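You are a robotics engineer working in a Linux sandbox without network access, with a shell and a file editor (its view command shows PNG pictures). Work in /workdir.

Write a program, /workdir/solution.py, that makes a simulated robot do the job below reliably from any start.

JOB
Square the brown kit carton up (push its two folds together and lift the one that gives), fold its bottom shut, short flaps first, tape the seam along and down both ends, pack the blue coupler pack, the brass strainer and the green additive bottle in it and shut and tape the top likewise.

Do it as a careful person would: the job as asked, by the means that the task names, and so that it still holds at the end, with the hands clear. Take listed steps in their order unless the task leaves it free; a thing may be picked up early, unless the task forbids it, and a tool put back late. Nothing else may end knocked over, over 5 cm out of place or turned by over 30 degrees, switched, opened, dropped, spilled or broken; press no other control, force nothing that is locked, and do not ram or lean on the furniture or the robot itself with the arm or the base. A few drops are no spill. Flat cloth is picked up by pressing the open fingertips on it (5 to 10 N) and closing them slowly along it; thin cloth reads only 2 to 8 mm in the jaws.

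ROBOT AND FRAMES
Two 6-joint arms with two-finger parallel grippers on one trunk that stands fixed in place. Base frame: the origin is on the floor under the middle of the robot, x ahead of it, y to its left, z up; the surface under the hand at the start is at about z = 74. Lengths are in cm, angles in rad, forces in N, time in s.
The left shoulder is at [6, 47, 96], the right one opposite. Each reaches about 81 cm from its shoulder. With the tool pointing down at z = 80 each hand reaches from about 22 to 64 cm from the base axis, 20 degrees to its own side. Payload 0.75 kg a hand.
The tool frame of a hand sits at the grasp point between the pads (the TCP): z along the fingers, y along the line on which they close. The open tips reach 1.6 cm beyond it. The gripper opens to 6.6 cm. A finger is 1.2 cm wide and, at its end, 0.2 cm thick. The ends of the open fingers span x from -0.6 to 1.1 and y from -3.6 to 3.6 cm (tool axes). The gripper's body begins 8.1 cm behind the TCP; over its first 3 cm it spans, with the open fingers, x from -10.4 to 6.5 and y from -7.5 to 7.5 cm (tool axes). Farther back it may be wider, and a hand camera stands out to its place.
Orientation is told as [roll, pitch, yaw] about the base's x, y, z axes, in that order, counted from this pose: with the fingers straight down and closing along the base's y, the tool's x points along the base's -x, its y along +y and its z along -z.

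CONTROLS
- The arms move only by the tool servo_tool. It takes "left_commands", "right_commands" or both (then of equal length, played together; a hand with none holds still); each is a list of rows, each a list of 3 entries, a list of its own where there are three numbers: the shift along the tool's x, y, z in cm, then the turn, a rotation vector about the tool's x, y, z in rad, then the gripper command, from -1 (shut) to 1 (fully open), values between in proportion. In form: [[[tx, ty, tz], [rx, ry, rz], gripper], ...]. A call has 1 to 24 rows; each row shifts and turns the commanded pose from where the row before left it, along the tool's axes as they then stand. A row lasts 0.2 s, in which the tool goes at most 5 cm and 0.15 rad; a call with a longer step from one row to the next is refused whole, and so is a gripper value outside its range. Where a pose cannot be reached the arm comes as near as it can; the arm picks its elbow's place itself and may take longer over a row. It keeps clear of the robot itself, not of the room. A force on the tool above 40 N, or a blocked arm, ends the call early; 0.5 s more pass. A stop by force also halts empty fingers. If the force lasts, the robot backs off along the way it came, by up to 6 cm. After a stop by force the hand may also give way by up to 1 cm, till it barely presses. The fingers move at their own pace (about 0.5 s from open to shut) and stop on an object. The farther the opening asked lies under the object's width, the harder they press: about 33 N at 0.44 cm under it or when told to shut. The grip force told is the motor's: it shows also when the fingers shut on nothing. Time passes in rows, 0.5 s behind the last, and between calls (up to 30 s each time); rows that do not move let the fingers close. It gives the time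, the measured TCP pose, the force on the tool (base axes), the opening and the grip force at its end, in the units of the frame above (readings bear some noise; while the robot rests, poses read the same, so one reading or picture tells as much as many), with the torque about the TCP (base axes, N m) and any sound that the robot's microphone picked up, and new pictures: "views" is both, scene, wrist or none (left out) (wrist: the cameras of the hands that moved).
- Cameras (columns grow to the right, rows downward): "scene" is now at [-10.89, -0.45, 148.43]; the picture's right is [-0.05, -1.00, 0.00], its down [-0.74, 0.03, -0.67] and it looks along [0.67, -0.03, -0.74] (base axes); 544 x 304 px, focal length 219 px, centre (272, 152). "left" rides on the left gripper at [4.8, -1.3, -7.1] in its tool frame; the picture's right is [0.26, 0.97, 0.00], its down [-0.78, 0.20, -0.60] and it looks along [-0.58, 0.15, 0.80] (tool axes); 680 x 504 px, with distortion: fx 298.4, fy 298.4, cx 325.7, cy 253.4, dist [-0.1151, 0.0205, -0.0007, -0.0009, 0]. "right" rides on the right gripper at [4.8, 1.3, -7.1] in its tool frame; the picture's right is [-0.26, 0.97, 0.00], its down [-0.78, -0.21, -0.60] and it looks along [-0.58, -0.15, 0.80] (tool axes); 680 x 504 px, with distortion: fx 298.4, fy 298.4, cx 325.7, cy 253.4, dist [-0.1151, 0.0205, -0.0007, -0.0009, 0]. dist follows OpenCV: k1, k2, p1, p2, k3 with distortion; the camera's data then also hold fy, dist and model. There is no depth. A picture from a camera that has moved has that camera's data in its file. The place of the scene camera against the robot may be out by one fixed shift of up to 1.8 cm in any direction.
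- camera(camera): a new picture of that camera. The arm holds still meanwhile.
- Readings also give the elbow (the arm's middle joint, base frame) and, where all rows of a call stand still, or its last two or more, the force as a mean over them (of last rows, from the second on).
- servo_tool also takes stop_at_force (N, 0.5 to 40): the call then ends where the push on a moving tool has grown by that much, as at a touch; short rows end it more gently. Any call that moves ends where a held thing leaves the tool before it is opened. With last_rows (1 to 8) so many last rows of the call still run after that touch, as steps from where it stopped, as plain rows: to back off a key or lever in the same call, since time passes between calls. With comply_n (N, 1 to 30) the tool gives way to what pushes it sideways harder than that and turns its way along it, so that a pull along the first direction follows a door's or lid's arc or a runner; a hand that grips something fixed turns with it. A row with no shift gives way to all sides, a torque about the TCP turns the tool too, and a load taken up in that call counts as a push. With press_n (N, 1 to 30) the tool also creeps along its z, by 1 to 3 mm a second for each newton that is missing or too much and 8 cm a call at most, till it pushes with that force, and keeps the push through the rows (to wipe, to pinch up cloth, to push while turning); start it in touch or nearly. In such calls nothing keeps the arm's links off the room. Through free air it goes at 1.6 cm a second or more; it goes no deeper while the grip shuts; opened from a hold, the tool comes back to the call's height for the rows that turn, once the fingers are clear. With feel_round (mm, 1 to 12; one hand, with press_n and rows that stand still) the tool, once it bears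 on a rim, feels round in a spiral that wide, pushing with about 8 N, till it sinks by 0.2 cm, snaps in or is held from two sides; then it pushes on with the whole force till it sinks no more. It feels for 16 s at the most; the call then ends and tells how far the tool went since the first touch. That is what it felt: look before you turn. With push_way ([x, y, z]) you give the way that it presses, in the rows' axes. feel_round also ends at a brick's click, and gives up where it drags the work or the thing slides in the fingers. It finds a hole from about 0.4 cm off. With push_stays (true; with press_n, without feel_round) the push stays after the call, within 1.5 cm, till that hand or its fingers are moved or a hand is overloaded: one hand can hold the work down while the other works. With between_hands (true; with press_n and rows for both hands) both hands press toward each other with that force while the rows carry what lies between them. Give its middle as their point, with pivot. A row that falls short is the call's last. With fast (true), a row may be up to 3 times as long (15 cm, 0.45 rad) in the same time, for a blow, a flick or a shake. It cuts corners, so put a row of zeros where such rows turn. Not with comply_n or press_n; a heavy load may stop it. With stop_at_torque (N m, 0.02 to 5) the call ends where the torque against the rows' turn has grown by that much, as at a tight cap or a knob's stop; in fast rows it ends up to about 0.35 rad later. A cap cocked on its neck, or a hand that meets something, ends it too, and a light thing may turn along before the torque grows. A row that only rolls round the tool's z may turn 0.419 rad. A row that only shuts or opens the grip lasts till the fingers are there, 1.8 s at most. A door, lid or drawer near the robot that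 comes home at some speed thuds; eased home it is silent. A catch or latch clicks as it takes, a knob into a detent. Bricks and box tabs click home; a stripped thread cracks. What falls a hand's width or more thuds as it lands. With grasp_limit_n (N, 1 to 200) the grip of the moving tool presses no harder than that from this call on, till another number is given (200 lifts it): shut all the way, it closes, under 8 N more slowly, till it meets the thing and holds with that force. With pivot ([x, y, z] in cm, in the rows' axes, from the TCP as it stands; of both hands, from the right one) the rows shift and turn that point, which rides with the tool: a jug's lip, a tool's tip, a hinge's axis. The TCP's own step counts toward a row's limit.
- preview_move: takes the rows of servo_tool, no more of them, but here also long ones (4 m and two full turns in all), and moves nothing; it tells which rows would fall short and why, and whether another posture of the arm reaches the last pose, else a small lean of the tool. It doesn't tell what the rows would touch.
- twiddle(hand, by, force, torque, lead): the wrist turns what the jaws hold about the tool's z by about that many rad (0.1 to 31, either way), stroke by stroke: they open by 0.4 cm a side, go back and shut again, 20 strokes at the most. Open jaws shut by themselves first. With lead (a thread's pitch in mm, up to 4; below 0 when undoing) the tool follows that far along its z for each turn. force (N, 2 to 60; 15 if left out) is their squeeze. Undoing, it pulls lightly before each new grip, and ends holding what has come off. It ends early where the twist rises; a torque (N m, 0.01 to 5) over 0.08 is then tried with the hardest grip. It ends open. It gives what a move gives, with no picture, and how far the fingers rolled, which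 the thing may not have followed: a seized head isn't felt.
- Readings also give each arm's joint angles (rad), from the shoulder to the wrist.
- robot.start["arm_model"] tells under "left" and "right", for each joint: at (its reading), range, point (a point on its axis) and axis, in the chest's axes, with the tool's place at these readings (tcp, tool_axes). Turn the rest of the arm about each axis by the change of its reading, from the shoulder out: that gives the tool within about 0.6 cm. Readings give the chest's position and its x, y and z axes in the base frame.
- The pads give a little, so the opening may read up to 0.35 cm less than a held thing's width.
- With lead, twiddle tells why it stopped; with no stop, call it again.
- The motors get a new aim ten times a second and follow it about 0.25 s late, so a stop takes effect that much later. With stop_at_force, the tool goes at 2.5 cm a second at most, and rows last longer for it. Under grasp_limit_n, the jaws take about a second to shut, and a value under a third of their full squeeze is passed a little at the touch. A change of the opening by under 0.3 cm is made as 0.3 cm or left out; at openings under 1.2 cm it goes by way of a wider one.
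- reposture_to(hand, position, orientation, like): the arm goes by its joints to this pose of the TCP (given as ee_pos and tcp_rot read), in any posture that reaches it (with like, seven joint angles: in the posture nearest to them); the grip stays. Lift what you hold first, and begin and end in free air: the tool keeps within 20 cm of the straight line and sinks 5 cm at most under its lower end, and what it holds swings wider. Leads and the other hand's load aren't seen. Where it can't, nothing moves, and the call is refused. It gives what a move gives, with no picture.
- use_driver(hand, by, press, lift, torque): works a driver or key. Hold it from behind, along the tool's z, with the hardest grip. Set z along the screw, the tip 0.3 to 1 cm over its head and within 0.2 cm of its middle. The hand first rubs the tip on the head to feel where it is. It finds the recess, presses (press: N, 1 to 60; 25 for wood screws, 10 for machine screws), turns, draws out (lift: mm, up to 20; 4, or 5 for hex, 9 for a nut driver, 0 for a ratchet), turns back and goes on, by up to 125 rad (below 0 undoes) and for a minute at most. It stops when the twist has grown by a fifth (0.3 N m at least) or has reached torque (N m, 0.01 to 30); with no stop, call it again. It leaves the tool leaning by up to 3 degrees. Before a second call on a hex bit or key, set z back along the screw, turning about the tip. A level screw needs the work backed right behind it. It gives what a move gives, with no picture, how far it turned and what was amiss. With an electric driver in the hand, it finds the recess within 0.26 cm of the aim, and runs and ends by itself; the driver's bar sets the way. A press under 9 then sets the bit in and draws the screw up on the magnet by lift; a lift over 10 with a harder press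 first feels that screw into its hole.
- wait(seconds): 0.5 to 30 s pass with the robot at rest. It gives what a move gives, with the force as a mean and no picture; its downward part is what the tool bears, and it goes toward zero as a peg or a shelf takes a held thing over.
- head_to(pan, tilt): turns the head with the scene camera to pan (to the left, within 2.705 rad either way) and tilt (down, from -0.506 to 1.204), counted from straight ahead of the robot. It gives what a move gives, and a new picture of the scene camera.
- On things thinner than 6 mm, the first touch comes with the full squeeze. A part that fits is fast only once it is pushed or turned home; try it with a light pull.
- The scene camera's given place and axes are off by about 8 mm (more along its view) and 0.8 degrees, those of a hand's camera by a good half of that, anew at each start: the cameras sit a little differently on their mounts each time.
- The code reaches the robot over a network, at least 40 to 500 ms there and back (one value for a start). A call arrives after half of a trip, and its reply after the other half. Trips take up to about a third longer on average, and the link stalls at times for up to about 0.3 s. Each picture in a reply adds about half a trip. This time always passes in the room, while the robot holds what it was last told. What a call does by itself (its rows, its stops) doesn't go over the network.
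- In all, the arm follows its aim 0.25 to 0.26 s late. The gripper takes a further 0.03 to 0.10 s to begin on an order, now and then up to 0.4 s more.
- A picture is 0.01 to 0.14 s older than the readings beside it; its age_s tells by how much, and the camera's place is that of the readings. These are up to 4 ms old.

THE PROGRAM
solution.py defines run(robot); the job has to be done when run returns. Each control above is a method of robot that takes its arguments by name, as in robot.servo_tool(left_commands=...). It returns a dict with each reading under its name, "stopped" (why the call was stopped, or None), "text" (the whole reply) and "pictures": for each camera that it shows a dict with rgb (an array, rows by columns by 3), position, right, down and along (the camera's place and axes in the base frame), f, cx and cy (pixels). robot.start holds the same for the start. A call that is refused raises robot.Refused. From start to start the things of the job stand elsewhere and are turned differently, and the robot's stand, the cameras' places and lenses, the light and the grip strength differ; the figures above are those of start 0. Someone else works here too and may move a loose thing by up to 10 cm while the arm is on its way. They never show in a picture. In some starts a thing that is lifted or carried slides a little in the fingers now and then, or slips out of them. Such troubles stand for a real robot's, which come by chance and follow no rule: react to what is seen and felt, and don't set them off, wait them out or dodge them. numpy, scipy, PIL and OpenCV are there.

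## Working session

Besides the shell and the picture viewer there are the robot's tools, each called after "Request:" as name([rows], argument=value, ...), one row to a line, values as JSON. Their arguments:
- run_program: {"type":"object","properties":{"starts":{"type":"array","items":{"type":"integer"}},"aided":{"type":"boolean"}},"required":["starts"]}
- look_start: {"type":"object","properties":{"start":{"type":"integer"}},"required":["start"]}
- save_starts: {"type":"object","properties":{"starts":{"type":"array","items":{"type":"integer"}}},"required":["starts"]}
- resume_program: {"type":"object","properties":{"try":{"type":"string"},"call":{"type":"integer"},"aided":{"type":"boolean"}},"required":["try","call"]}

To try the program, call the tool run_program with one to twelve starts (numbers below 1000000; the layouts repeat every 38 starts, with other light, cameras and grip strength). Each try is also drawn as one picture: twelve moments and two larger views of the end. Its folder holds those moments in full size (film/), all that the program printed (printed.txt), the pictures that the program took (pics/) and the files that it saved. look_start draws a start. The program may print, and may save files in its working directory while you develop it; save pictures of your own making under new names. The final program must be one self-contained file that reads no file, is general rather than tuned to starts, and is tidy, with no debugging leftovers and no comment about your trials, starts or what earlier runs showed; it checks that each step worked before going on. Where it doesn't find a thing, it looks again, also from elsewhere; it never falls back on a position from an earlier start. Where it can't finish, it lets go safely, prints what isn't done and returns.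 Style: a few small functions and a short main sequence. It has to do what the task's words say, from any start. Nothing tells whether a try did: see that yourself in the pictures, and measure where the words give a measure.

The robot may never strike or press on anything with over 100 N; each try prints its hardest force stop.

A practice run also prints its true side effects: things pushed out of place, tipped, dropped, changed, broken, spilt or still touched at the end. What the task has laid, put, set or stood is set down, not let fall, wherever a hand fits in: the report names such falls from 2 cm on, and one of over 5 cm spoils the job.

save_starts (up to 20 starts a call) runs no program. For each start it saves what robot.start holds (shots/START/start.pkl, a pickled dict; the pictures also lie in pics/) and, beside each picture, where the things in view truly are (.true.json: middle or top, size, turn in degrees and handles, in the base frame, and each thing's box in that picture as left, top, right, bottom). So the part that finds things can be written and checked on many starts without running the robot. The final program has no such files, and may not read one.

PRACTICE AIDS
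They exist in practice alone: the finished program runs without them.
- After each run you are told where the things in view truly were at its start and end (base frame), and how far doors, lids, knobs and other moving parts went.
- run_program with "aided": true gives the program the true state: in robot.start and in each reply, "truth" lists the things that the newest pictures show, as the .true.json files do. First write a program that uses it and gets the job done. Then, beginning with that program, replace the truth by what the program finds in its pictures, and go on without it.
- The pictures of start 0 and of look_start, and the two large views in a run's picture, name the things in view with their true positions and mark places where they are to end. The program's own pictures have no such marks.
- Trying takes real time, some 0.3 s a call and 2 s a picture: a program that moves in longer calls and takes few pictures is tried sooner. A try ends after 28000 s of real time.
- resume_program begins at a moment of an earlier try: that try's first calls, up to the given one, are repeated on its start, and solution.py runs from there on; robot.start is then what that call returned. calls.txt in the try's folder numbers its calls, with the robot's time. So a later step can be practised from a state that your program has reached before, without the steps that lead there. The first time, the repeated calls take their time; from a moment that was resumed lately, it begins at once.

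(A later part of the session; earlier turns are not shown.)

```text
truly, at the end (base frame, cm): brown kit carton middle [34.0, -12.1, 79.7], turned 153.0 degrees; blue coupler pack middle [40.9, -8.4, 76.4], turned 64.0 degrees; brown kit carton inside top [37.6, -5.3, 74.8], turned 153.0 degrees; brass strainer middle [32.9, -6.2, 75.8], turned -25.0 degrees; green additive bottle middle [38.0, -1.3, 78.3], turned -117.0 degrees; red tape gun middle [47.0, -54.0, 76.9], turned 7.0 degrees; brown kit carton front top flap middle [35.8, -8.8, 85.3], turned to 90.4 degrees (shut 90.0, open 0.0); brown kit carton left top flap middle [43.8, -8.7, 84.4], turned to 98.3 degrees (shut 90.0, open 0.0); brown kit carton left wall middle [47.2, -10.3, 79.7], turned to 87.4 degrees (shut 90.0, open 0.0)
truly, parts that move: brown kit carton left bottom flap turns from 90 (shut) to 0 (open) degrees: 0 at the start, 0 to 165.1 on the way, 89.7 at the end; brown kit carton left wall turns from 90 (shut) to 0 (open) degrees: 2 at the start, 2 to 135 on the way, 87.4 at the end; brown kit carton front bottom flap turns from 90 (shut) to 0 (open) degrees: 0 at the start, 0 to 90.6 on the way, 90 at the end; brown kit carton left top flap turns from 90 (shut) to 0 (open) degrees: 0 at the start, 0 to 166.7 on the way, 98.3 at the end; brown kit carton back bottom flap turns from 90 (shut) to 0 (open) degrees: 0 at the start, 0 to 90.6 on the way, 90 at the end; brown kit carton front top flap turns from 90 (shut) to 0 (open) degrees: 0 at the start, -103.4 to 90.5 on the way, 90.4 at the end; brown kit carton back wall turns from 90 (shut) to 0 (open) degrees: 178 at the start, 45 to 178 on the way, 92.6 at the end; brown kit carton back top flap turns from 90 (shut) to 0 (open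) degrees: 0 at the start, -97.1 to 90.5 on the way, 90.5 at the end
[1@11] [2@70] [3@103] [4@120] [5@204] [6@222] [7@231] [8@294] [end@378]
band 0.25 0.25 0.0 0.25

start 80: the program ran to its end; ended at 791 s after 395 calls; force stops 0; side effects: none; picture: runs/077_start80/film.png
truly, at the start (base frame, cm): brown kit carton middle [43.5, -0.7, 74.2], turned -81.0 degrees; blue coupler pack middle [39.6, 25.5, 75.7], turned -65.0 degrees; brown kit carton inside top [38.6, -1.5, 81.8], turned -81.0 degrees; brass strainer middle [52.9, 34.2, 75.2], turned 45.0 degrees; green additive bottle middle [52.1, 19.0, 77.9], turned 180.0 degrees; brown kit carton front bottom flap middle [34.2, -2.2, 74.2], turned to 0.0 degrees (shut 90.0, open 0.0); brown kit carton left bottom flap middle [34.0, 1.4, 74.8], turned to 0.0 degrees (shut 90.0, open 0.0); brown kit carton back bottom flap middle [36.5, -17.0, 75.1], turned to 0.0 degrees (shut 90.0, open 0.0); brown kit carton left wall middle [42.9, 2.8, 74.8], turned to 2.0 degrees (shut 90.0, open 0.0); brown kit carton back wall middle [45.8, -15.5, 75.1], turned to 178.0 degrees (shut 90.0, open 0.0); brown kit carton left top flap middle [51.8, 4.2, 74.8], turned to 0.0 degrees (shut 90.0, open 0.0); brown kit carton front top flap middle [52.7, 0.8, 74.2], turned to 0.0 degrees (shut 90.0, open 0.0); brown kit carton back top flap middle [55.1, -14.0, 75.1], turned to 0.0 degrees (shut 90.0, open 0.0)
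truly, at the end (base frame, cm): brown kit carton middle [35.5, -12.9, 79.7], turned 153.0 degrees; blue coupler pack middle [42.2, -9.6, 76.4], turned -119.0 degrees; brown kit carton inside top [39.1, -6.1, 74.8], turned 153.0 degrees; brass strainer middle [33.7, -7.4, 75.8], turned -27.0 degrees; green additive bottle middle [38.7, -3.0, 78.2], turned -114.0 degrees; red tape gun middle [50.9, -43.3, 76.9], turned 5.0 degrees; brown kit carton front top flap middle [37.3, -9.5, 85.3], turned to 90.4 degrees (shut 90.0, open 0.0); brown kit carton left top flap middle [45.3, -9.5, 84.4], turned to 98.3 degrees (shut 90.0, open 0.0); brown kit carton left wall middle [48.7, -11.1, 79.7], turned to 87.5 degrees (shut 90.0, open 0.0)
truly, parts that move: brown kit carton front bottom flap turns from 90 (shut) to 0 (open) degrees: 0 at the start, 0 to 90.5 on the way, 90 at the end; brown kit carton left bottom flap turns from 90 (shut) to 0 (open) degrees: 0 at the start, 0 to 167.6 on the way, 89.7 at the end; brown kit carton back bottom flap turns from 90 (shut) to 0 (open) degrees: 0 at the start, 0 to 90.4 on the way, 90 at the end; brown kit carton left wall turns from 90 (shut) to 0 (open) degrees: 2 at the start, 2 to 135 on the way, 87.5 at the end; brown kit carton back wall turns from 90 (shut) to 0 (open) degrees: 178 at the start, 45 to 178 on the way, 92.5 at the end; brown kit carton left top flap turns from 90 (shut) to 0 (open) degrees: 0 at the start, 0 to 172 on the way, 98.3 at the end; brown kit carton front top flap turns from 90 (shut) to 0 (open) degrees: 0 at the start, -99.3 to 90.5 on the way, 90.4 at the end; brown kit carton back top flap turns from 90 (shut) to 0 (open) degrees: 0 at the start, -92.9 to 90.5 on the way, 90.5 at the end
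[1@11] [2@63] [3@99] [4@116] [5@200] [6@218] [7@227] [8@296] [end@395]
band 0.25 0.25 0.25 0.5

start 81: the program ran to its end; ended at 832 s after 402 calls; force stops 0; side effects: none; picture: runs/077_start81/film.png
truly, at the start (base frame, cm): brown kit carton middle [38.7, -14.3, 74.2], turned -88.0 degrees; blue coupler pack middle [65.0, 23.1, 75.7], turned 32.0 degrees; brown kit carton inside top [33.7, -14.5, 81.8], turned -88.0 degrees; brass strainer middle [44.3, 17.5, 75.2], turned 62.0 degrees; green additive bottle middle [41.5, 8.2, 77.9], turned -43.0 degrees; brown kit carton back wall middle [39.2, -29.3, 75.1], turned to 178.0 degrees (shut 90.0, open 0.0); brown kit carton left wall middle [38.6, -10.8, 74.8], turned to 2.0 degrees (shut 90.0, open 0.0); brown kit carton front bottom flap middle [29.3, -14.7, 74.2], turned to 0.0 degrees (shut 90.0, open 0.0); brown kit carton left bottom flap middle [29.6, -11.1, 74.8], turned to 0.0 degrees (shut 90.0, open 0.0); brown kit carton back bottom flap middle [29.9, -29.6, 75.1], turned to 0.0 degrees (shut 90.0, open 0.0); brown kit carton front top flap middle [48.1, -14.0, 74.2], turned to 0.0 degrees (shut 90.0, open 0.0); brown kit carton left top flap middle [47.5, -10.5, 74.8], turned to 0.0 degrees (shut 90.0, open 0.0); brown kit carton back top flap middle [48.6, -28.9, 75.1], turned to 0.0 degrees (shut 90.0, open 0.0); leaflet middle [70.1, -12.7, 87.3], turned -86.0 degrees; red tape gun middle [46.4, -53.8, 76.9], turned 5.0 degrees
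truly, at the end (base frame, cm): brown kit carton middle [34.6, -11.8, 79.7], turned 152.0 degrees; blue coupler pack middle [41.8, -7.7, 76.4], turned 63.0 degrees; brown kit carton inside top [38.2, -5.0, 74.8], turned 152.0 degrees; brass strainer middle [32.9, -6.0, 75.8], turned -27.0 degrees; green additive bottle middle [38.2, -0.9, 78.3], turned 64.0 degrees; red tape gun middle [46.5, -54.3, 76.9], turned 5.0 degrees; brown kit carton front top flap middle [36.4, -8.4, 85.3], turned to 90.3 degrees (shut 90.0, open 0.0); brown kit carton left top flap middle [44.4, -8.5, 84.7], turned to 93.7 degrees (shut 90.0, open 0.0); brown kit carton left wall middle [47.8, -10.2, 79.7], turned to 87.6 degrees (shut 90.0, open 0.0)
truly, parts that move: brown kit carton back wall turns from 90 (shut) to 0 (open) degrees: 178 at the start, 45 to 178 on the way, 92.4 at the end; brown kit carton left wall turns from 90 (shut) to 0 (open) degrees: 2 at the start, 2 to 135 on the way, 87.6 at the end; brown kit carton front bottom flap turns from 90 (shut) to 0 (open) degrees: 0 at the start, 0 to 90.5 on the way, 90 at the end; brown kit carton left bottom flap turns from 90 (shut) to 0 (open) degrees: 0 at the start, 0 to 165 on the way, 89.7 at the end; brown kit carton back bottom flap turns from 90 (shut) to 0 (open) degrees: 0 at the start, 0 to 90.5 on the way, 90 at the end; brown kit carton front top flap turns from 90 (shut) to 0 (open) degrees: 0 at the start, -96.5 to 90.4 on the way, 90.3 at the end; brown kit carton left top flap turns from 90 (shut) to 0 (open) degrees: 0 at the start, 0 to 168.3 on the way, 93.7 at the end; brown kit carton back top flap turns from 90 (shut) to 0 (open) degrees: 0 at the start, -92.6 to 90.4 on the way, 90.4 at the end
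[1@11] [2@71] [3@105] [4@122] [5@218] [6@236] [7@245] [8@315] [end@402]
band 0.25 0.0 0.25 0.25

start 82: the program ran to its end; ended at 821 s after 393 calls; force stops 0; side effects: none; picture: runs/077_start82/film.png
truly, at the start (base frame, cm): brown kit carton middle [38.2, -3.7, 74.2], turned -62.0 degrees; blue coupler pack middle [51.7, 23.6, 75.7], turned -122.0 degrees; brown kit carton inside top [33.8, -6.0, 81.8], turned -62.0 degrees; brass strainer middle [57.0, 2.0, 75.2], turned -99.0 degrees; green additive bottle middle [63.4, 12.5, 77.9], turned 47.0 degrees; brown kit carton left wall middle [36.5, -0.6, 74.8], turned to 2.0 degrees (shut 90.0, open 0.0); brown kit carton left top flap middle [44.5, 3.7, 74.8], turned to 0.0 degrees (shut 90.0, open 0.0); brown kit carton left bottom flap middle [28.6, -4.8, 74.8], turned to 0.0 degrees (shut 90.0, open 0.0); brown kit carton front top flap middle [46.5, 0.8, 74.2], turned to 0.0 degrees (shut 90.0, open 0.0); brown kit carton front bottom flap middle [29.9, -8.1, 74.2], turned to 0.0 degrees (shut 90.0, open 0.0); brown kit carton back bottom flap middle [37.0, -21.3, 75.1], turned to 0.0 degrees (shut 90.0, open 0.0); brown kit carton back wall middle [45.3, -16.9, 75.1], turned to 178.0 degrees (shut 90.0, open 0.0); brown kit carton back top flap middle [53.6, -12.4, 75.1], turned to 0.0 degrees (shut 90.0, open 0.0)
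truly, at the end (base frame, cm): brown kit carton middle [35.1, -12.6, 79.7], turned 153.0 degrees; blue coupler pack middle [41.9, -9.0, 76.4], turned -116.0 degrees; brown kit carton inside top [38.5, -5.8, 74.8], turned 153.0 degrees; brass strainer middle [33.9, -7.0, 75.8], turned 154.0 degrees; green additive bottle middle [38.4, -2.7, 78.2], turned 65.0 degrees; red tape gun middle [46.7, -53.6, 76.9], turned 5.0 degrees; brown kit carton front top flap middle [36.8, -9.2, 85.3], turned to 90.4 degrees (shut 90.0, open 0.0); brown kit carton left top flap middle [44.8, -9.1, 84.4], turned to 97.0 degrees (shut 90.0, open 0.0); brown kit carton left wall middle [48.2, -10.7, 79.7], turned to 87.4 degrees (shut 90.0, open 0.0)
truly, parts that move: brown kit carton left wall turns from 90 (shut) to 0 (open) degrees: 2 at the start, 2 to 135 on the way, 87.4 at the end; brown kit carton left top flap turns from 90 (shut) to 0 (open) degrees: 0 at the start, 0 to 162.6 on the way, 97 at the end; brown kit carton left bottom flap turns from 90 (shut) to 0 (open) degrees: 0 at the start, 0 to 161.2 on the way, 89.7 at the end; brown kit carton front top flap turns from 90 (shut) to 0 (open) degrees: 0 at the start, -98.5 to 90.5 on the way, 90.4 at the end; brown kit carton front bottom flap turns from 90 (shut) to 0 (open) degrees: 0 at the start, 0 to 90.4 on the way, 90 at the end; brown kit carton back bottom flap turns from 90 (shut) to 0 (open) degrees: 0 at the start, 0 to 90.5 on the way, 90 at the end; brown kit carton back wall turns from 90 (shut) to 0 (open) degrees: 178 at the start, 45 to 178 on the way, 92.6 at the end; brown kit carton back top flap turns from 90 (shut) to 0 (open) degrees: 0 at the start, -95.3 to 90.5 on the way, 90.4 at the end
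[1@11] Trouble: the blue coupler pack has been moved.
  at 16 ['make_room:1033']
[2@74] [3@108] [4@125] [5@209] [6@227] [7@236] [8@308] [end@393]
band 0.25 0.5 0.25 0.0

start 83: the program ran to its end; ended at 1032 s after 494 calls; force stops 0; side effects: none; picture: runs/077_start83/film.png
truly, at the start (base frame, cm): brown kit carton middle [41.9, -26.9, 74.2], turned -103.0 degrees; blue coupler pack middle [43.7, 16.7, 75.7], turned 71.0 degrees; brown kit carton inside top [37.1, -25.8, 81.8], turned -103.0 degrees; brass strainer middle [44.4, 6.1, 75.2], turned 60.0 degrees; green additive bottle middle [51.5, -3.3, 77.9], turned -9.0 degrees; brown kit carton back wall middle [38.6, -41.6, 75.1], turned to 178.0 degrees (shut 90.0, open 0.0); brown kit carton back bottom flap middle [29.4, -39.5, 75.1], turned to 0.0 degrees (shut 90.0, open 0.0); brown kit carton front bottom flap middle [32.8, -24.8, 74.2], turned to 0.0 degrees (shut 90.0, open 0.0); brown kit carton left wall middle [42.7, -23.5, 74.8], turned to 2.0 degrees (shut 90.0, open 0.0); brown kit carton left bottom flap middle [33.9, -21.5, 74.8], turned to 0.0 degrees (shut 90.0, open 0.0); brown kit carton back top flap middle [47.7, -43.6, 75.1], turned to 0.0 degrees (shut 90.0, open 0.0); brown kit carton front top flap middle [51.1, -29.0, 74.2], turned to 0.0 degrees (shut 90.0, open 0.0); brown kit carton left top flap middle [51.5, -25.5, 74.8], turned to 0.0 degrees (shut 90.0, open 0.0); red tape gun middle [36.4, -63.8, 76.9], turned 5.0 degrees; leaflet middle [72.9, -30.0, 87.3], turned -90.0 degrees
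truly, at the end (base frame, cm): brown kit carton middle [34.6, -11.9, 79.7], turned 153.0 degrees; red tape gun middle [36.3, -63.6, 76.9], turned -1.0 degrees; brown kit carton front top flap middle [36.4, -8.5, 85.3], turned to 90.4 degrees (shut 90.0, open 0.0); brown kit carton left top flap middle [44.4, -8.4, 84.7], turned to 93.9 degrees (shut 90.0, open 0.0); brown kit carton left wall middle [47.8, -10.0, 79.7], turned to 87.8 degrees (shut 90.0, open 0.0); leaflet middle [74.7, -29.9, 87.3], turned -86.0 degrees
truly, parts that move: brown kit carton back wall turns from 90 (shut) to 0 (open) degrees: 178 at the start, 45 to 178 on the way, 92.2 at the end; brown kit carton back bottom flap turns from 90 (shut) to 0 (open) degrees: 0 at the start, 0 to 90.5 on the way, 90.1 at the end; brown kit carton front bottom flap turns from 90 (shut) to 0 (open) degrees: 0 at the start, 0 to 90.4 on the way, 90.1 at the end; brown kit carton left wall turns from 90 (shut) to 0 (open) degrees: 2 at the start, 2 to 135 on the way, 87.8 at the end; brown kit carton left bottom flap turns from 90 (shut) to 0 (open) degrees: 0 at the start, -0.1 to 163.4 on the way, 89.7 at the end; brown kit carton back top flap turns from 90 (shut) to 0 (open) degrees: 0 at the start, -97.4 to 90.5 on the way, 90.5 at the end; brown kit carton front top flap turns from 90 (shut) to 0 (open) degrees: 0 at the start, -97.1 to 90.4 on the way, 90.4 at the end; brown kit carton left top flap turns from 90 (shut) to 0 (open) degrees: 0 at the start, -0.1 to 162.5 on the way, 93.9 at the end
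[1@11] [2@68] [3@103] [4@120] [5@226] [6@244] [7@253] [8@322] Trouble: an arm was stopped on its way.
  at 361 ['shut:1563', 'tape:1518', 'start_strip:1458', 'travel:467']
Trouble: an arm was stopped on its way.
  at 461 ['shut:1563', 'tape:1527', 'put_gun_back:1375', 'travel:467']
[end@494]
band 0.25 0.25 0.25 0.25

start 84: the program ran to its end; ended at 789 s after 400 calls; force stops 0; side effects: none; picture: runs/077_start84/film.png
truly, at the start (base frame, cm): brown kit carton middle [36.3, -10.7, 74.2], turned -57.0 degrees; blue coupler pack middle [41.8, 11.8, 75.7], turned -65.0 degrees; brown kit carton inside top [32.1, -13.5, 81.8], turned -57.0 degrees; brass strainer middle [31.4, 10.9, 75.2], turned 66.0 degrees; green additive bottle middle [57.5, -1.2, 77.9], turned 2.0 degrees; brown kit carton left top flap middle [41.9, -2.9, 74.8], turned to 0.0 degrees (shut 90.0, open 0.0); brown kit carton left wall middle [34.4, -7.8, 74.8], turned to 2.0 degrees (shut 90.0, open 0.0); brown kit carton front top flap middle [44.1, -5.6, 74.2], turned to 0.0 degrees (shut 90.0, open 0.0); brown kit carton left bottom flap middle [26.8, -12.7, 74.8], turned to 0.0 degrees (shut 90.0, open 0.0); brown kit carton front bottom flap middle [28.4, -15.9, 74.2], turned to 0.0 degrees (shut 90.0, open 0.0); brown kit carton back bottom flap middle [36.6, -28.4, 75.1], turned to 0.0 degrees (shut 90.0, open 0.0); brown kit carton back wall middle [44.5, -23.3, 75.1], turned to 178.0 degrees (shut 90.0, open 0.0); brown kit carton back top flap middle [52.3, -18.2, 75.1], turned to 0.0 degrees (shut 90.0, open 0.0)
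truly, at the end (base frame, cm): brown kit carton middle [35.4, -12.6, 79.7], turned 153.0 degrees; blue coupler pack middle [43.1, -8.8, 76.4], turned -117.0 degrees; brown kit carton inside top [38.9, -5.7, 74.8], turned 153.0 degrees; brass strainer middle [34.3, -6.5, 75.8], turned -25.0 degrees; green additive bottle middle [39.4, -2.1, 78.2], turned 69.0 degrees; red tape gun middle [41.8, -49.1, 76.9], turned 6.0 degrees; brown kit carton front top flap middle [37.1, -9.2, 85.3], turned to 90.3 degrees (shut 90.0, open 0.0); brown kit carton left top flap middle [45.1, -9.1, 84.7], turned to 92.8 degrees (shut 90.0, open 0.0); brown kit carton left wall middle [48.6, -10.6, 79.7], turned to 87.5 degrees (shut 90.0, open 0.0)
truly, parts that move: brown kit carton left top flap turns from 90 (shut) to 0 (open) degrees: 0 at the start, 0 to 152.8 on the way, 92.8 at the end; brown kit carton left wall turns from 90 (shut) to 0 (open) degrees: 2 at the start, 2 to 135 on the way, 87.5 at the end; brown kit carton front top flap turns from 90 (shut) to 0 (open) degrees: 0 at the start, -99.6 to 90.4 on the way, 90.3 at the end; brown kit carton left bottom flap turns from 90 (shut) to 0 (open) degrees: 0 at the start, 0 to 167.3 on the way, 89.7 at the end; brown kit carton front bottom flap turns from 90 (shut) to 0 (open) degrees: 0 at the start, 0 to 90.5 on the way, 90 at the end; brown kit carton back bottom flap turns from 90 (shut) to 0 (open) degrees: 0 at the start, 0 to 90.5 on the way, 90 at the end; brown kit carton back wall turns from 90 (shut) to 0 (open) degrees: 178 at the start, 45 to 178 on the way, 92.5 at the end; brown kit carton back top flap turns from 90 (shut) to 0 (open) degrees: 0 at the start, -91.9 to 90.4 on the way, 90.4 at the end
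[1@11] [2@68] [3@104] [4@121] [5@207] [6@225] [7@234] [8@305] [end@400]
band 0.25 0.0 0.25 0.0

start 85: the program ran to its end; ended at 1043 s after 532 calls; force stops 0; side effects: none; picture: runs/077_start85/film.png
truly, at the start (base frame, cm): brown kit carton middle [38.5, -9.7, 74.2], turned -72.0 degrees; blue coupler pack middle [43.6, 9.9, 75.7], turned 85.0 degrees; brown kit carton inside top [33.7, -11.2, 81.8], turned -72.0 degrees; brass strainer middle [29.8, 9.4, 75.2], turned -158.0 degrees; green additive bottle middle [47.5, 20.5, 77.9], turned 177.0 degrees; brown kit carton left bottom flap middle [28.8, -9.1, 74.8], turned to 0.0 degrees (shut 90.0, open 0.0); brown kit carton front bottom flap middle [29.5, -12.6, 74.2], turned to 0.0 degrees (shut 90.0, open 0.0); brown kit carton left wall middle [37.4, -6.4, 74.8], turned to 2.0 degrees (shut 90.0, open 0.0); brown kit carton back bottom flap middle [34.1, -26.8, 75.1], turned to 0.0 degrees (shut 90.0, open 0.0); brown kit carton back wall middle [43.1, -24.0, 75.1], turned to 178.0 degrees (shut 90.0, open 0.0); brown kit carton left top flap middle [46.0, -3.6, 74.8], turned to 0.0 degrees (shut 90.0, open 0.0); brown kit carton front top flap middle [47.4, -6.8, 74.2], turned to 0.0 degrees (shut 90.0, open 0.0); brown kit carton back top flap middle [52.0, -21.1, 75.1], turned to 0.0 degrees (shut 90.0, open 0.0)
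truly, at the end (base frame, cm): brown kit carton middle [34.6, -12.4, 79.7], turned 152.0 degrees; blue coupler pack middle [41.0, -9.1, 76.4], turned 62.0 degrees; brown kit carton inside top [38.3, -5.6, 74.8], turned 152.0 degrees; brass strainer middle [32.5, -7.1, 75.8], turned 148.0 degrees; green additive bottle middle [37.1, -3.2, 78.3], turned -117.0 degrees; red tape gun middle [41.1, -54.5, 76.9], turned 6.0 degrees; brown kit carton front top flap middle [36.4, -9.0, 85.3], turned to 90.1 degrees (shut 90.0, open 0.0); brown kit carton left top flap middle [44.4, -9.1, 84.4], turned to 97.9 degrees (shut 90.0, open 0.0); brown kit carton left wall middle [47.8, -10.7, 79.7], turned to 87.4 degrees (shut 90.0, open 0.0); leaflet middle [74.5, -31.4, 87.3], turned -108.0 degrees
truly, parts that move: brown kit carton left bottom flap turns from 90 (shut) to 0 (open) degrees: 0 at the start, 0 to 163.7 on the way, 89.7 at the end; brown kit carton front bottom flap turns from 90 (shut) to 0 (open) degrees: 0 at the start, -2 to 90.5 on the way, 90 at the end; brown kit carton left wall turns from 90 (shut) to 0 (open) degrees: 2 at the start, 2 to 135 on the way, 87.4 at the end; brown kit carton back bottom flap turns from 90 (shut) to 0 (open) degrees: 0 at the start, 0 to 90.5 on the way, 90 at the end; brown kit carton back wall turns from 90 (shut) to 0 (open) degrees: 178 at the start, 45 to 178 on the way, 92.6 at the end; brown kit carton left top flap turns from 90 (shut) to 0 (open) degrees: 0 at the start, 0 to 170.2 on the way, 97.9 at the end; brown kit carton front top flap turns from 90 (shut) to 0 (open) degrees: 0 at the start, -97.9 to 90.5 on the way, 90.1 at the end; brown kit carton back top flap turns from 90 (shut) to 0 (open) degrees: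 0 at the start, -96 to 90.5 on the way, 90.5 at the end
[1@11] [2@60] [3@96] [4@113] [5@209] [6@227] [7@236] [8@304] Trouble: the tape was not cut.
  at 410 ['shut:1563', 'tape:1523']
Trouble: an arm was stopped on its way.
  at 450 ['shut:1563', 'tape:1515', 'take_gun:1370']
[end@532]
band 0.0 2.5 [ 0.    0.    0.    0.    0.    0.    0.    0.    0.    0.    0.   -0.25  0.    0.     nan] 2.0 [ 0.    0.    0.    0.    0.    0.    0.    0.    0.    0.    0.   -0.25  0.    0.     nan] 2.25 0.0 2.0

start 86: the program ran to its end; ended at 834 s after 385 calls; force stops 0; side effects: none; picture: runs/077_start86/film.png
truly, at the start (base frame, cm): brown kit carton middle [33.5, -4.5, 74.2], turned -59.0 degrees; blue coupler pack middle [47.4, 25.7, 75.7], turned -142.0 degrees; brown kit carton inside top [29.3, -7.1, 81.8], turned -59.0 degrees; brass strainer middle [32.2, 23.9, 75.2], turned -14.0 degrees; green additive bottle middle [36.7, 15.9, 77.9], turned 124.0 degrees; brown kit carton left top flap middle [39.4, 3.2, 74.8], turned to 0.0 degrees (shut 90.0, open 0.0); brown kit carton back wall middle [41.4, -17.3, 75.1], turned to 178.0 degrees (shut 90.0, open 0.0); brown kit carton back bottom flap middle [33.4, -22.2, 75.1], turned to 0.0 degrees (shut 90.0, open 0.0); brown kit carton front bottom flap middle [25.5, -9.4, 74.2], turned to 0.0 degrees (shut 90.0, open 0.0); brown kit carton front top flap middle [41.6, 0.4, 74.2], turned to 0.0 degrees (shut 90.0, open 0.0); brown kit carton left wall middle [31.7, -1.5, 74.8], turned to 2.0 degrees (shut 90.0, open 0.0); brown kit carton left bottom flap middle [24.0, -6.2, 74.8], turned to 0.0 degrees (shut 90.0, open 0.0); brown kit carton back top flap middle [49.4, -12.4, 75.1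], turned to 0.0 degrees (shut 90.0, open 0.0); red tape gun middle [41.4, -43.8, 76.9], turned 5.0 degrees
truly, at the end (base frame, cm): brown kit carton middle [34.7, -12.6, 79.7], turned 152.0 degrees; blue coupler pack middle [41.3, -8.8, 76.4], turned -116.0 degrees; brown kit carton inside top [38.4, -5.8, 74.8], turned 152.0 degrees; brass strainer middle [33.4, -5.9, 75.8], turned -29.0 degrees; green additive bottle middle [38.3, -2.1, 78.3], turned 63.0 degrees; red tape gun middle [41.7, -43.8, 76.9], turned 6.0 degrees; brown kit carton front top flap middle [36.5, -9.2, 85.3], turned to 90.4 degrees (shut 90.0, open 0.0); brown kit carton left top flap middle [44.5, -9.3, 84.4], turned to 97.2 degrees (shut 90.0, open 0.0); brown kit carton left wall middle [47.9, -10.9, 79.7], turned to 87.4 degrees (shut 90.0, open 0.0)
truly, parts that move: brown kit carton left top flap turns from 90 (shut) to 0 (open) degrees: 0 at the start, 0 to 164.6 on the way, 97.2 at the end; brown kit carton back wall turns from 90 (shut) to 0 (open) degrees: 178 at the start, 45 to 178 on the way, 92.6 at the end; brown kit carton back bottom flap turns from 90 (shut) to 0 (open) degrees: 0 at the start, 0 to 90.5 on the way, 90 at the end; brown kit carton front bottom flap turns from 90 (shut) to 0 (open) degrees: 0 at the start, 0 to 90.5 on the way, 90 at the end; brown kit carton front top flap turns from 90 (shut) to 0 (open) degrees: 0 at the start, -101.7 to 90.5 on the way, 90.4 at the end; brown kit carton left wall turns from 90 (shut) to 0 (open) degrees: 2 at the start, 2 to 135 on the way, 87.4 at the end; brown kit carton left bottom flap turns from 90 (shut) to 0 (open) degrees: 0 at the start, 0 to 165.9 on the way, 89.7 at the end; brown kit carton back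 top flap turns from 90 (shut) to 0 (open) degrees: 0 at the start, -96.1 to 90.4 on the way, 90.4 at the end
[1@11] [2@61] [3@105] [4@122] [5@206] [6@224] [7@233] [8@298] [end@385]
band 0.25 0.25 0.25 0.25

start 87: the program ran to its end; ended at 809 s after 402 calls; force stops 0; side effects: none; picture: runs/077_start87/film.png
truly, at the start (base frame, cm): brown kit carton middle [42.3, -8.9, 74.2], turned -89.0 degrees; blue coupler pack middle [39.0, 12.6, 75.7], turned 75.0 degrees; brown kit carton inside top [37.4, -9.0, 81.8], turned -89.0 degrees; brass strainer middle [34.1, 25.1, 75.2], turned 104.0 degrees; green additive bottle middle [54.7, 11.5, 77.9], turned 18.0 degrees; brown kit carton back wall middle [42.6, -23.9, 75.1], turned to 178.0 degrees (shut 90.0, open 0.0); brown kit carton left wall middle [42.3, -5.4, 74.8], turned to 2.0 degrees (shut 90.0, open 0.0); brown kit carton front bottom flap middle [33.0, -9.0, 74.2], turned to 0.0 degrees (shut 90.0, open 0.0); brown kit carton left bottom flap middle [33.3, -5.5, 74.8], turned to 0.0 degrees (shut 90.0, open 0.0); brown kit carton back bottom flap middle [33.2, -24.0, 75.1], turned to 0.0 degrees (shut 90.0, open 0.0); brown kit carton front top flap middle [51.7, -8.8, 74.2], turned to 0.0 degrees (shut 90.0, open 0.0); brown kit carton left top flap middle [51.3, -5.3, 74.8], turned to 0.0 degrees (shut 90.0, open 0.0); brown kit carton back top flap middle [51.9, -23.8, 75.1], turned to 0.0 degrees (shut 90.0, open 0.0); red tape gun middle [46.4, -43.8, 76.9], turned 5.0 degrees
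truly, at the end (base frame, cm): brown kit carton middle [34.7, -12.5, 79.7], turned 152.0 degrees; blue coupler pack middle [42.2, -8.4, 76.4], turned 63.0 degrees; brown kit carton inside top [38.3, -5.7, 74.8], turned 152.0 degrees; brass strainer middle [33.7, -7.1, 75.8], turned 153.0 degrees; green additive bottle middle [38.2, -2.3, 78.3], turned 66.0 degrees; red tape gun middle [48.3, -43.3, 76.9], turned 7.0 degrees; brown kit carton front top flap middle [36.5, -9.1, 85.3], turned to 90.4 degrees (shut 90.0, open 0.0); brown kit carton left top flap middle [44.5, -9.2, 84.6], turned to 94.6 degrees (shut 90.0, open 0.0); brown kit carton left wall middle [48.0, -10.8, 79.7], turned to 88.0 degrees (shut 90.0, open 0.0)
truly, parts that move: brown kit carton back wall turns from 90 (shut) to 0 (open) degrees: 178 at the start, 45 to 178 on the way, 92 at the end; brown kit carton left wall turns from 90 (shut) to 0 (open) degrees: 2 at the start, 2 to 135 on the way, 88 at the end; brown kit carton front bottom flap turns from 90 (shut) to 0 (open) degrees: 0 at the start, 0 to 90.6 on the way, 90 at the end; brown kit carton left bottom flap turns from 90 (shut) to 0 (open) degrees: 0 at the start, 0 to 163.9 on the way, 89.7 at the end; brown kit carton back bottom flap turns from 90 (shut) to 0 (open) degrees: 0 at the start, 0 to 90.5 on the way, 90 at the end; brown kit carton front top flap turns from 90 (shut) to 0 (open) degrees: 0 at the start, -98.6 to 90.5 on the way, 90.4 at the end; brown kit carton left top flap turns from 90 (shut) to 0 (open) degrees: 0 at the start, 0 to 164.9 on the way, 94.6 at the end; brown kit carton back top flap turns from 90 (shut) to 0 (open) degrees: 0 at the start, -99.3 to 90.5 on the way, 90.5 at the end
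[1@11] [2@65] [3@102] [4@119] [5@211] [6@229] [7@238] [8@311] [end@402]
band 0.25 0.5 0.0 0.25
```

```bash
cd /workdir; cp -r dev tmp/dev077; ls runs | tail -20; wc -l dev/*.py
```

```text
074_start128
074_start70
074_start71
074_start72
074_start74
074_start75
075_start70
076_start70
077_start76
077_start77
077_start78
077_start79
077_start80
077_start81
077_start82
077_start83
077_start84
077_start85
077_start86
077_start87
    53 dev/box.py
    92 dev/cal.py
    10 dev/calls.py
    47 dev/dbg.py
    46 dev/dry.py
    39 dev/e1.py
    15 dev/e10.py
    19 dev/e11.py
    19 dev/e12.py
    15 dev/e13.py
    28 dev/e14.py
    25 dev/e15.py
    35 dev/e16.py
    14 dev/e17.py
     5 dev/e18.py
    30 dev/e19.py
    19 dev/e2.py
    27 dev/e20.py
    19 dev/e21.py
    19 dev/e22.py
    18 dev/e23.py
    14 dev/e24.py
    14 dev/e25.py
    13 dev/e26.py
     4 dev/e27.py
    24 dev/e3.py
    14 dev/e4.py
    16 dev/e5.py
    31 dev/e6.py
    24 dev/e7.py
    24 dev/e8.py
    29 dev/e9.py
     8 dev/ed.py
     6 dev/film.py
   114 dev/fit.py
    11 dev/fl.py
     6 dev/g0.py
    12 dev/gun.py
    14 dev/guncalls.py
   345 dev/job.py
   107 dev/kin.py
    26 dev/main.py
    23 dev/marg.py
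    16 dev/mont.py
   232 dev/mot.py
     4 dev/notes.py
    53 dev/off.py
   182 dev/pick.py
    16 dev/see.py
     8 dev/snaps.py
    18 dev/tails.py
   309 dev/tape.py
   190 dev/vis.py
  2501 total
```

```bash
cd /workdir; python3 dev/tails.py 77.85 77.83; python3 tmp/r7.py 'runs/077*'
```

```text
77.76 e cy-0.4 0.3(w-3) 0.1(w-1) 0.2(w-3) | -0.2 -0.3 -0.2 -0.2 -0.4 -0.4 -0.3 | -0.2(w-2) -0.5(w-2) -0.5(w-3) 
77.76 r cy-0.5 -0.9(w3) -0.9(w3) -0.8(w3) | -0.7 -0.7 -0.7 -0.5 -0.2 -0.3 | -0.3(w-2) -0.3(w-2)
77.77 e cy-0.6 0.2(w0) 0.3(w2) 0.5(w0) | 0.3! 0.2 0.2 -0.3 -0.1 -0.2 | -0.6(w-2) -0.6(w-1) 
77.77 r cy-0.6 -0.6(w0) -0.3(w-2) -0.5(w3) | -0.5 -0.5 -0.5 -0.6 -0.4 -0.4 | -0.2(w-1) -0.2(w0)
77.78 e cy0.0 0.0(w-2) -0.3(w2) 0.2(w-3) | -0.1 -0.1 -0.1 -0.3 -0.2 0.2 | -0.3(w-3) -0.3(w-2) 
77.78 r cy-0.0 0.0(w-0) -0.1(w-0) -0.0(w1) | -0.3 -0.3 -0.1 -0.1 0.1 0.4 | 0.4(w-1) 0.5(w-0)
77.79 e cy-0.2 -0.0(w-2) 0.1(w1) 0.5(w-2) | -0.0 -0.1 -0.2 -0.2 -0.4 -0.6 | -0.5(w-1) -0.8(w-1) 
77.79 r cy-0.1 -0.0(w-2) 0.2(w-5) 0.2(w-3) | 0.1 0.1 -0.1 -0.4 -0.2 0.0 | 0.2(w-0) 0.0(w-0)
77.80 e cy0.1 0.7(w-3) 0.8(w-1) 0.5(w2) | 0.4 0.4 0.3 0.6 0.7 0.7 | 0.4(w-2) 0.2(w-2) 
77.80 r cy0.1 0.0(w-1) -0.0(w0) 0.1(w0) | -0.1 -0.4 -0.3 -0.1 -0.0 0.2 | 0.0(w-2) 0.0(w-5) -0.7(w-7)
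77.81 e cy-0.5 0.1(w1) 0.3(w-2) 0.5(w-2) | 0.5 0.0 -0.2 -0.0 0.1 -0.0 | -0.1(w-2) -0.1(w-2) 
77.81 r cy-0.5 0.0(w-2) -0.1(w-2) -0.2(w-1) | -0.3 -0.2 -0.2 -0.4 0.2 0.2 | 0.4(w-0) 0.5(w-0) 0.3(w-1)
77.82 e cy-0.2 0.4(w-0) 0.7(w-2) 0.5(w2) | 1.0 0.5 0.8 0.3 0.5 0.4 | 0.5(w-0) 0.1(w-2) 
77.82 r cy-0.2 -0.1(w0) 0.2(w-3) 0.2(w-3) | -0.2 -0.3 -0.3 -0.6 -0.2 -0.1 | 0.1(w-1) 0.0(w-0)
77.83 e cy-0.4 0.1(w-3) -0.5(w4) -0.2(w2) | -0.1 -0.2 -0.6 -0.6 -0.6 -0.4 -0.6 | -0.6(w-3) -0.8(w-3) -1.0!(w-2) 0.1(w-4) -0.3!(w-5) -1.6!(w-3) -1.8!(w-4) 1.1!(w-4) 0.9!(w-3) -2.5!(w-4) -2.7!(w-4) -0.8!(w-4) -1.0!(w-5) 
77.83 r cy-0.6 -0.4(w2) -0.4(w3) -0.3(w1) | -0.4 -0.7 -0.8 -1.0 -0.5 -0.8 | -0.5(w-0) -0.6(w-1) -0.8(w-1)
77.84 e cy-0.2 0.3(w-2) 0.7(w-1) 1.4(w-4) | 1.3 1.4 1.2 1.5 1.1 1.1 | 1.0(w0) 0.4(w-2) 
77.84 r cy-0.2 -0.2(w1) -0.4(w3) 0.0(w-1) | 0.2 0.2 -0.3 -0.1 -0.1 -0.0 0.1 | -0.5(w-4) -1.5(w-8)
77.85 e cy-1.2 0.5(w-3) 0.4(w2) 0.4(w1) | 0.6 0.5 0.4 0.4 0.4 0.1 | -0.0(w-2) -0.1(w-3) 
77.85 r cy-1.2 -0.5(w2) -0.3(w1) -0.2(w1) | -0.2 -0.3 -0.6 -0.5 -0.3 -0.4 | -0.9(w-7) -1.6!(w-9) -1.2(w-11) -1.9!(w-14) -3.6!(w-15) -3.8!(w-15) -1.0!(w-15) -1.2!(w-15) -4.7!(w-15) -4.8!(w-15) -3.0!(w-16) -2.9!(w-15) 
77.85 r cy-1.2 -0.1(w0) -0.4(w2) -0.3(w1) | -0.2 -0.2 -0.2 -0.6 -0.3 0.0 | 0.2(w-2) -0.0(w-2)
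77.86 e cy-0.1 -0.1(w-0) 0.3(w-1) 0.4(w-2) | 1.5 1.4 1.2 1.2 1.3 1.3 1.5 | 1.6!(w5) 1.4(w5) 1.1(w4) 
77.86 r cy-0.1 0.1(w-3) -0.0(w1) 0.1(w1) | 0.5 0.5 0.1 -0.1 0.0 0.2 | 0.2(w1) 0.4(w2) 0.5(w2)
77.87 e cy0.0 -0.3(w1) 0.1(w-2) 0.0(w-1) | -0.2 -0.3 -0.5 -0.8 -1.0 -0.7 | -0.5(w1) -1.3(w-2) 
77.87 r cy0.0 -0.4(w2) 0.0(w-0) 0.2(w3) | 0.6 0.4 0.5 0.1 0.3 0.2 | 0.4(w3) 0.3(w2) 0.2(w1)
```

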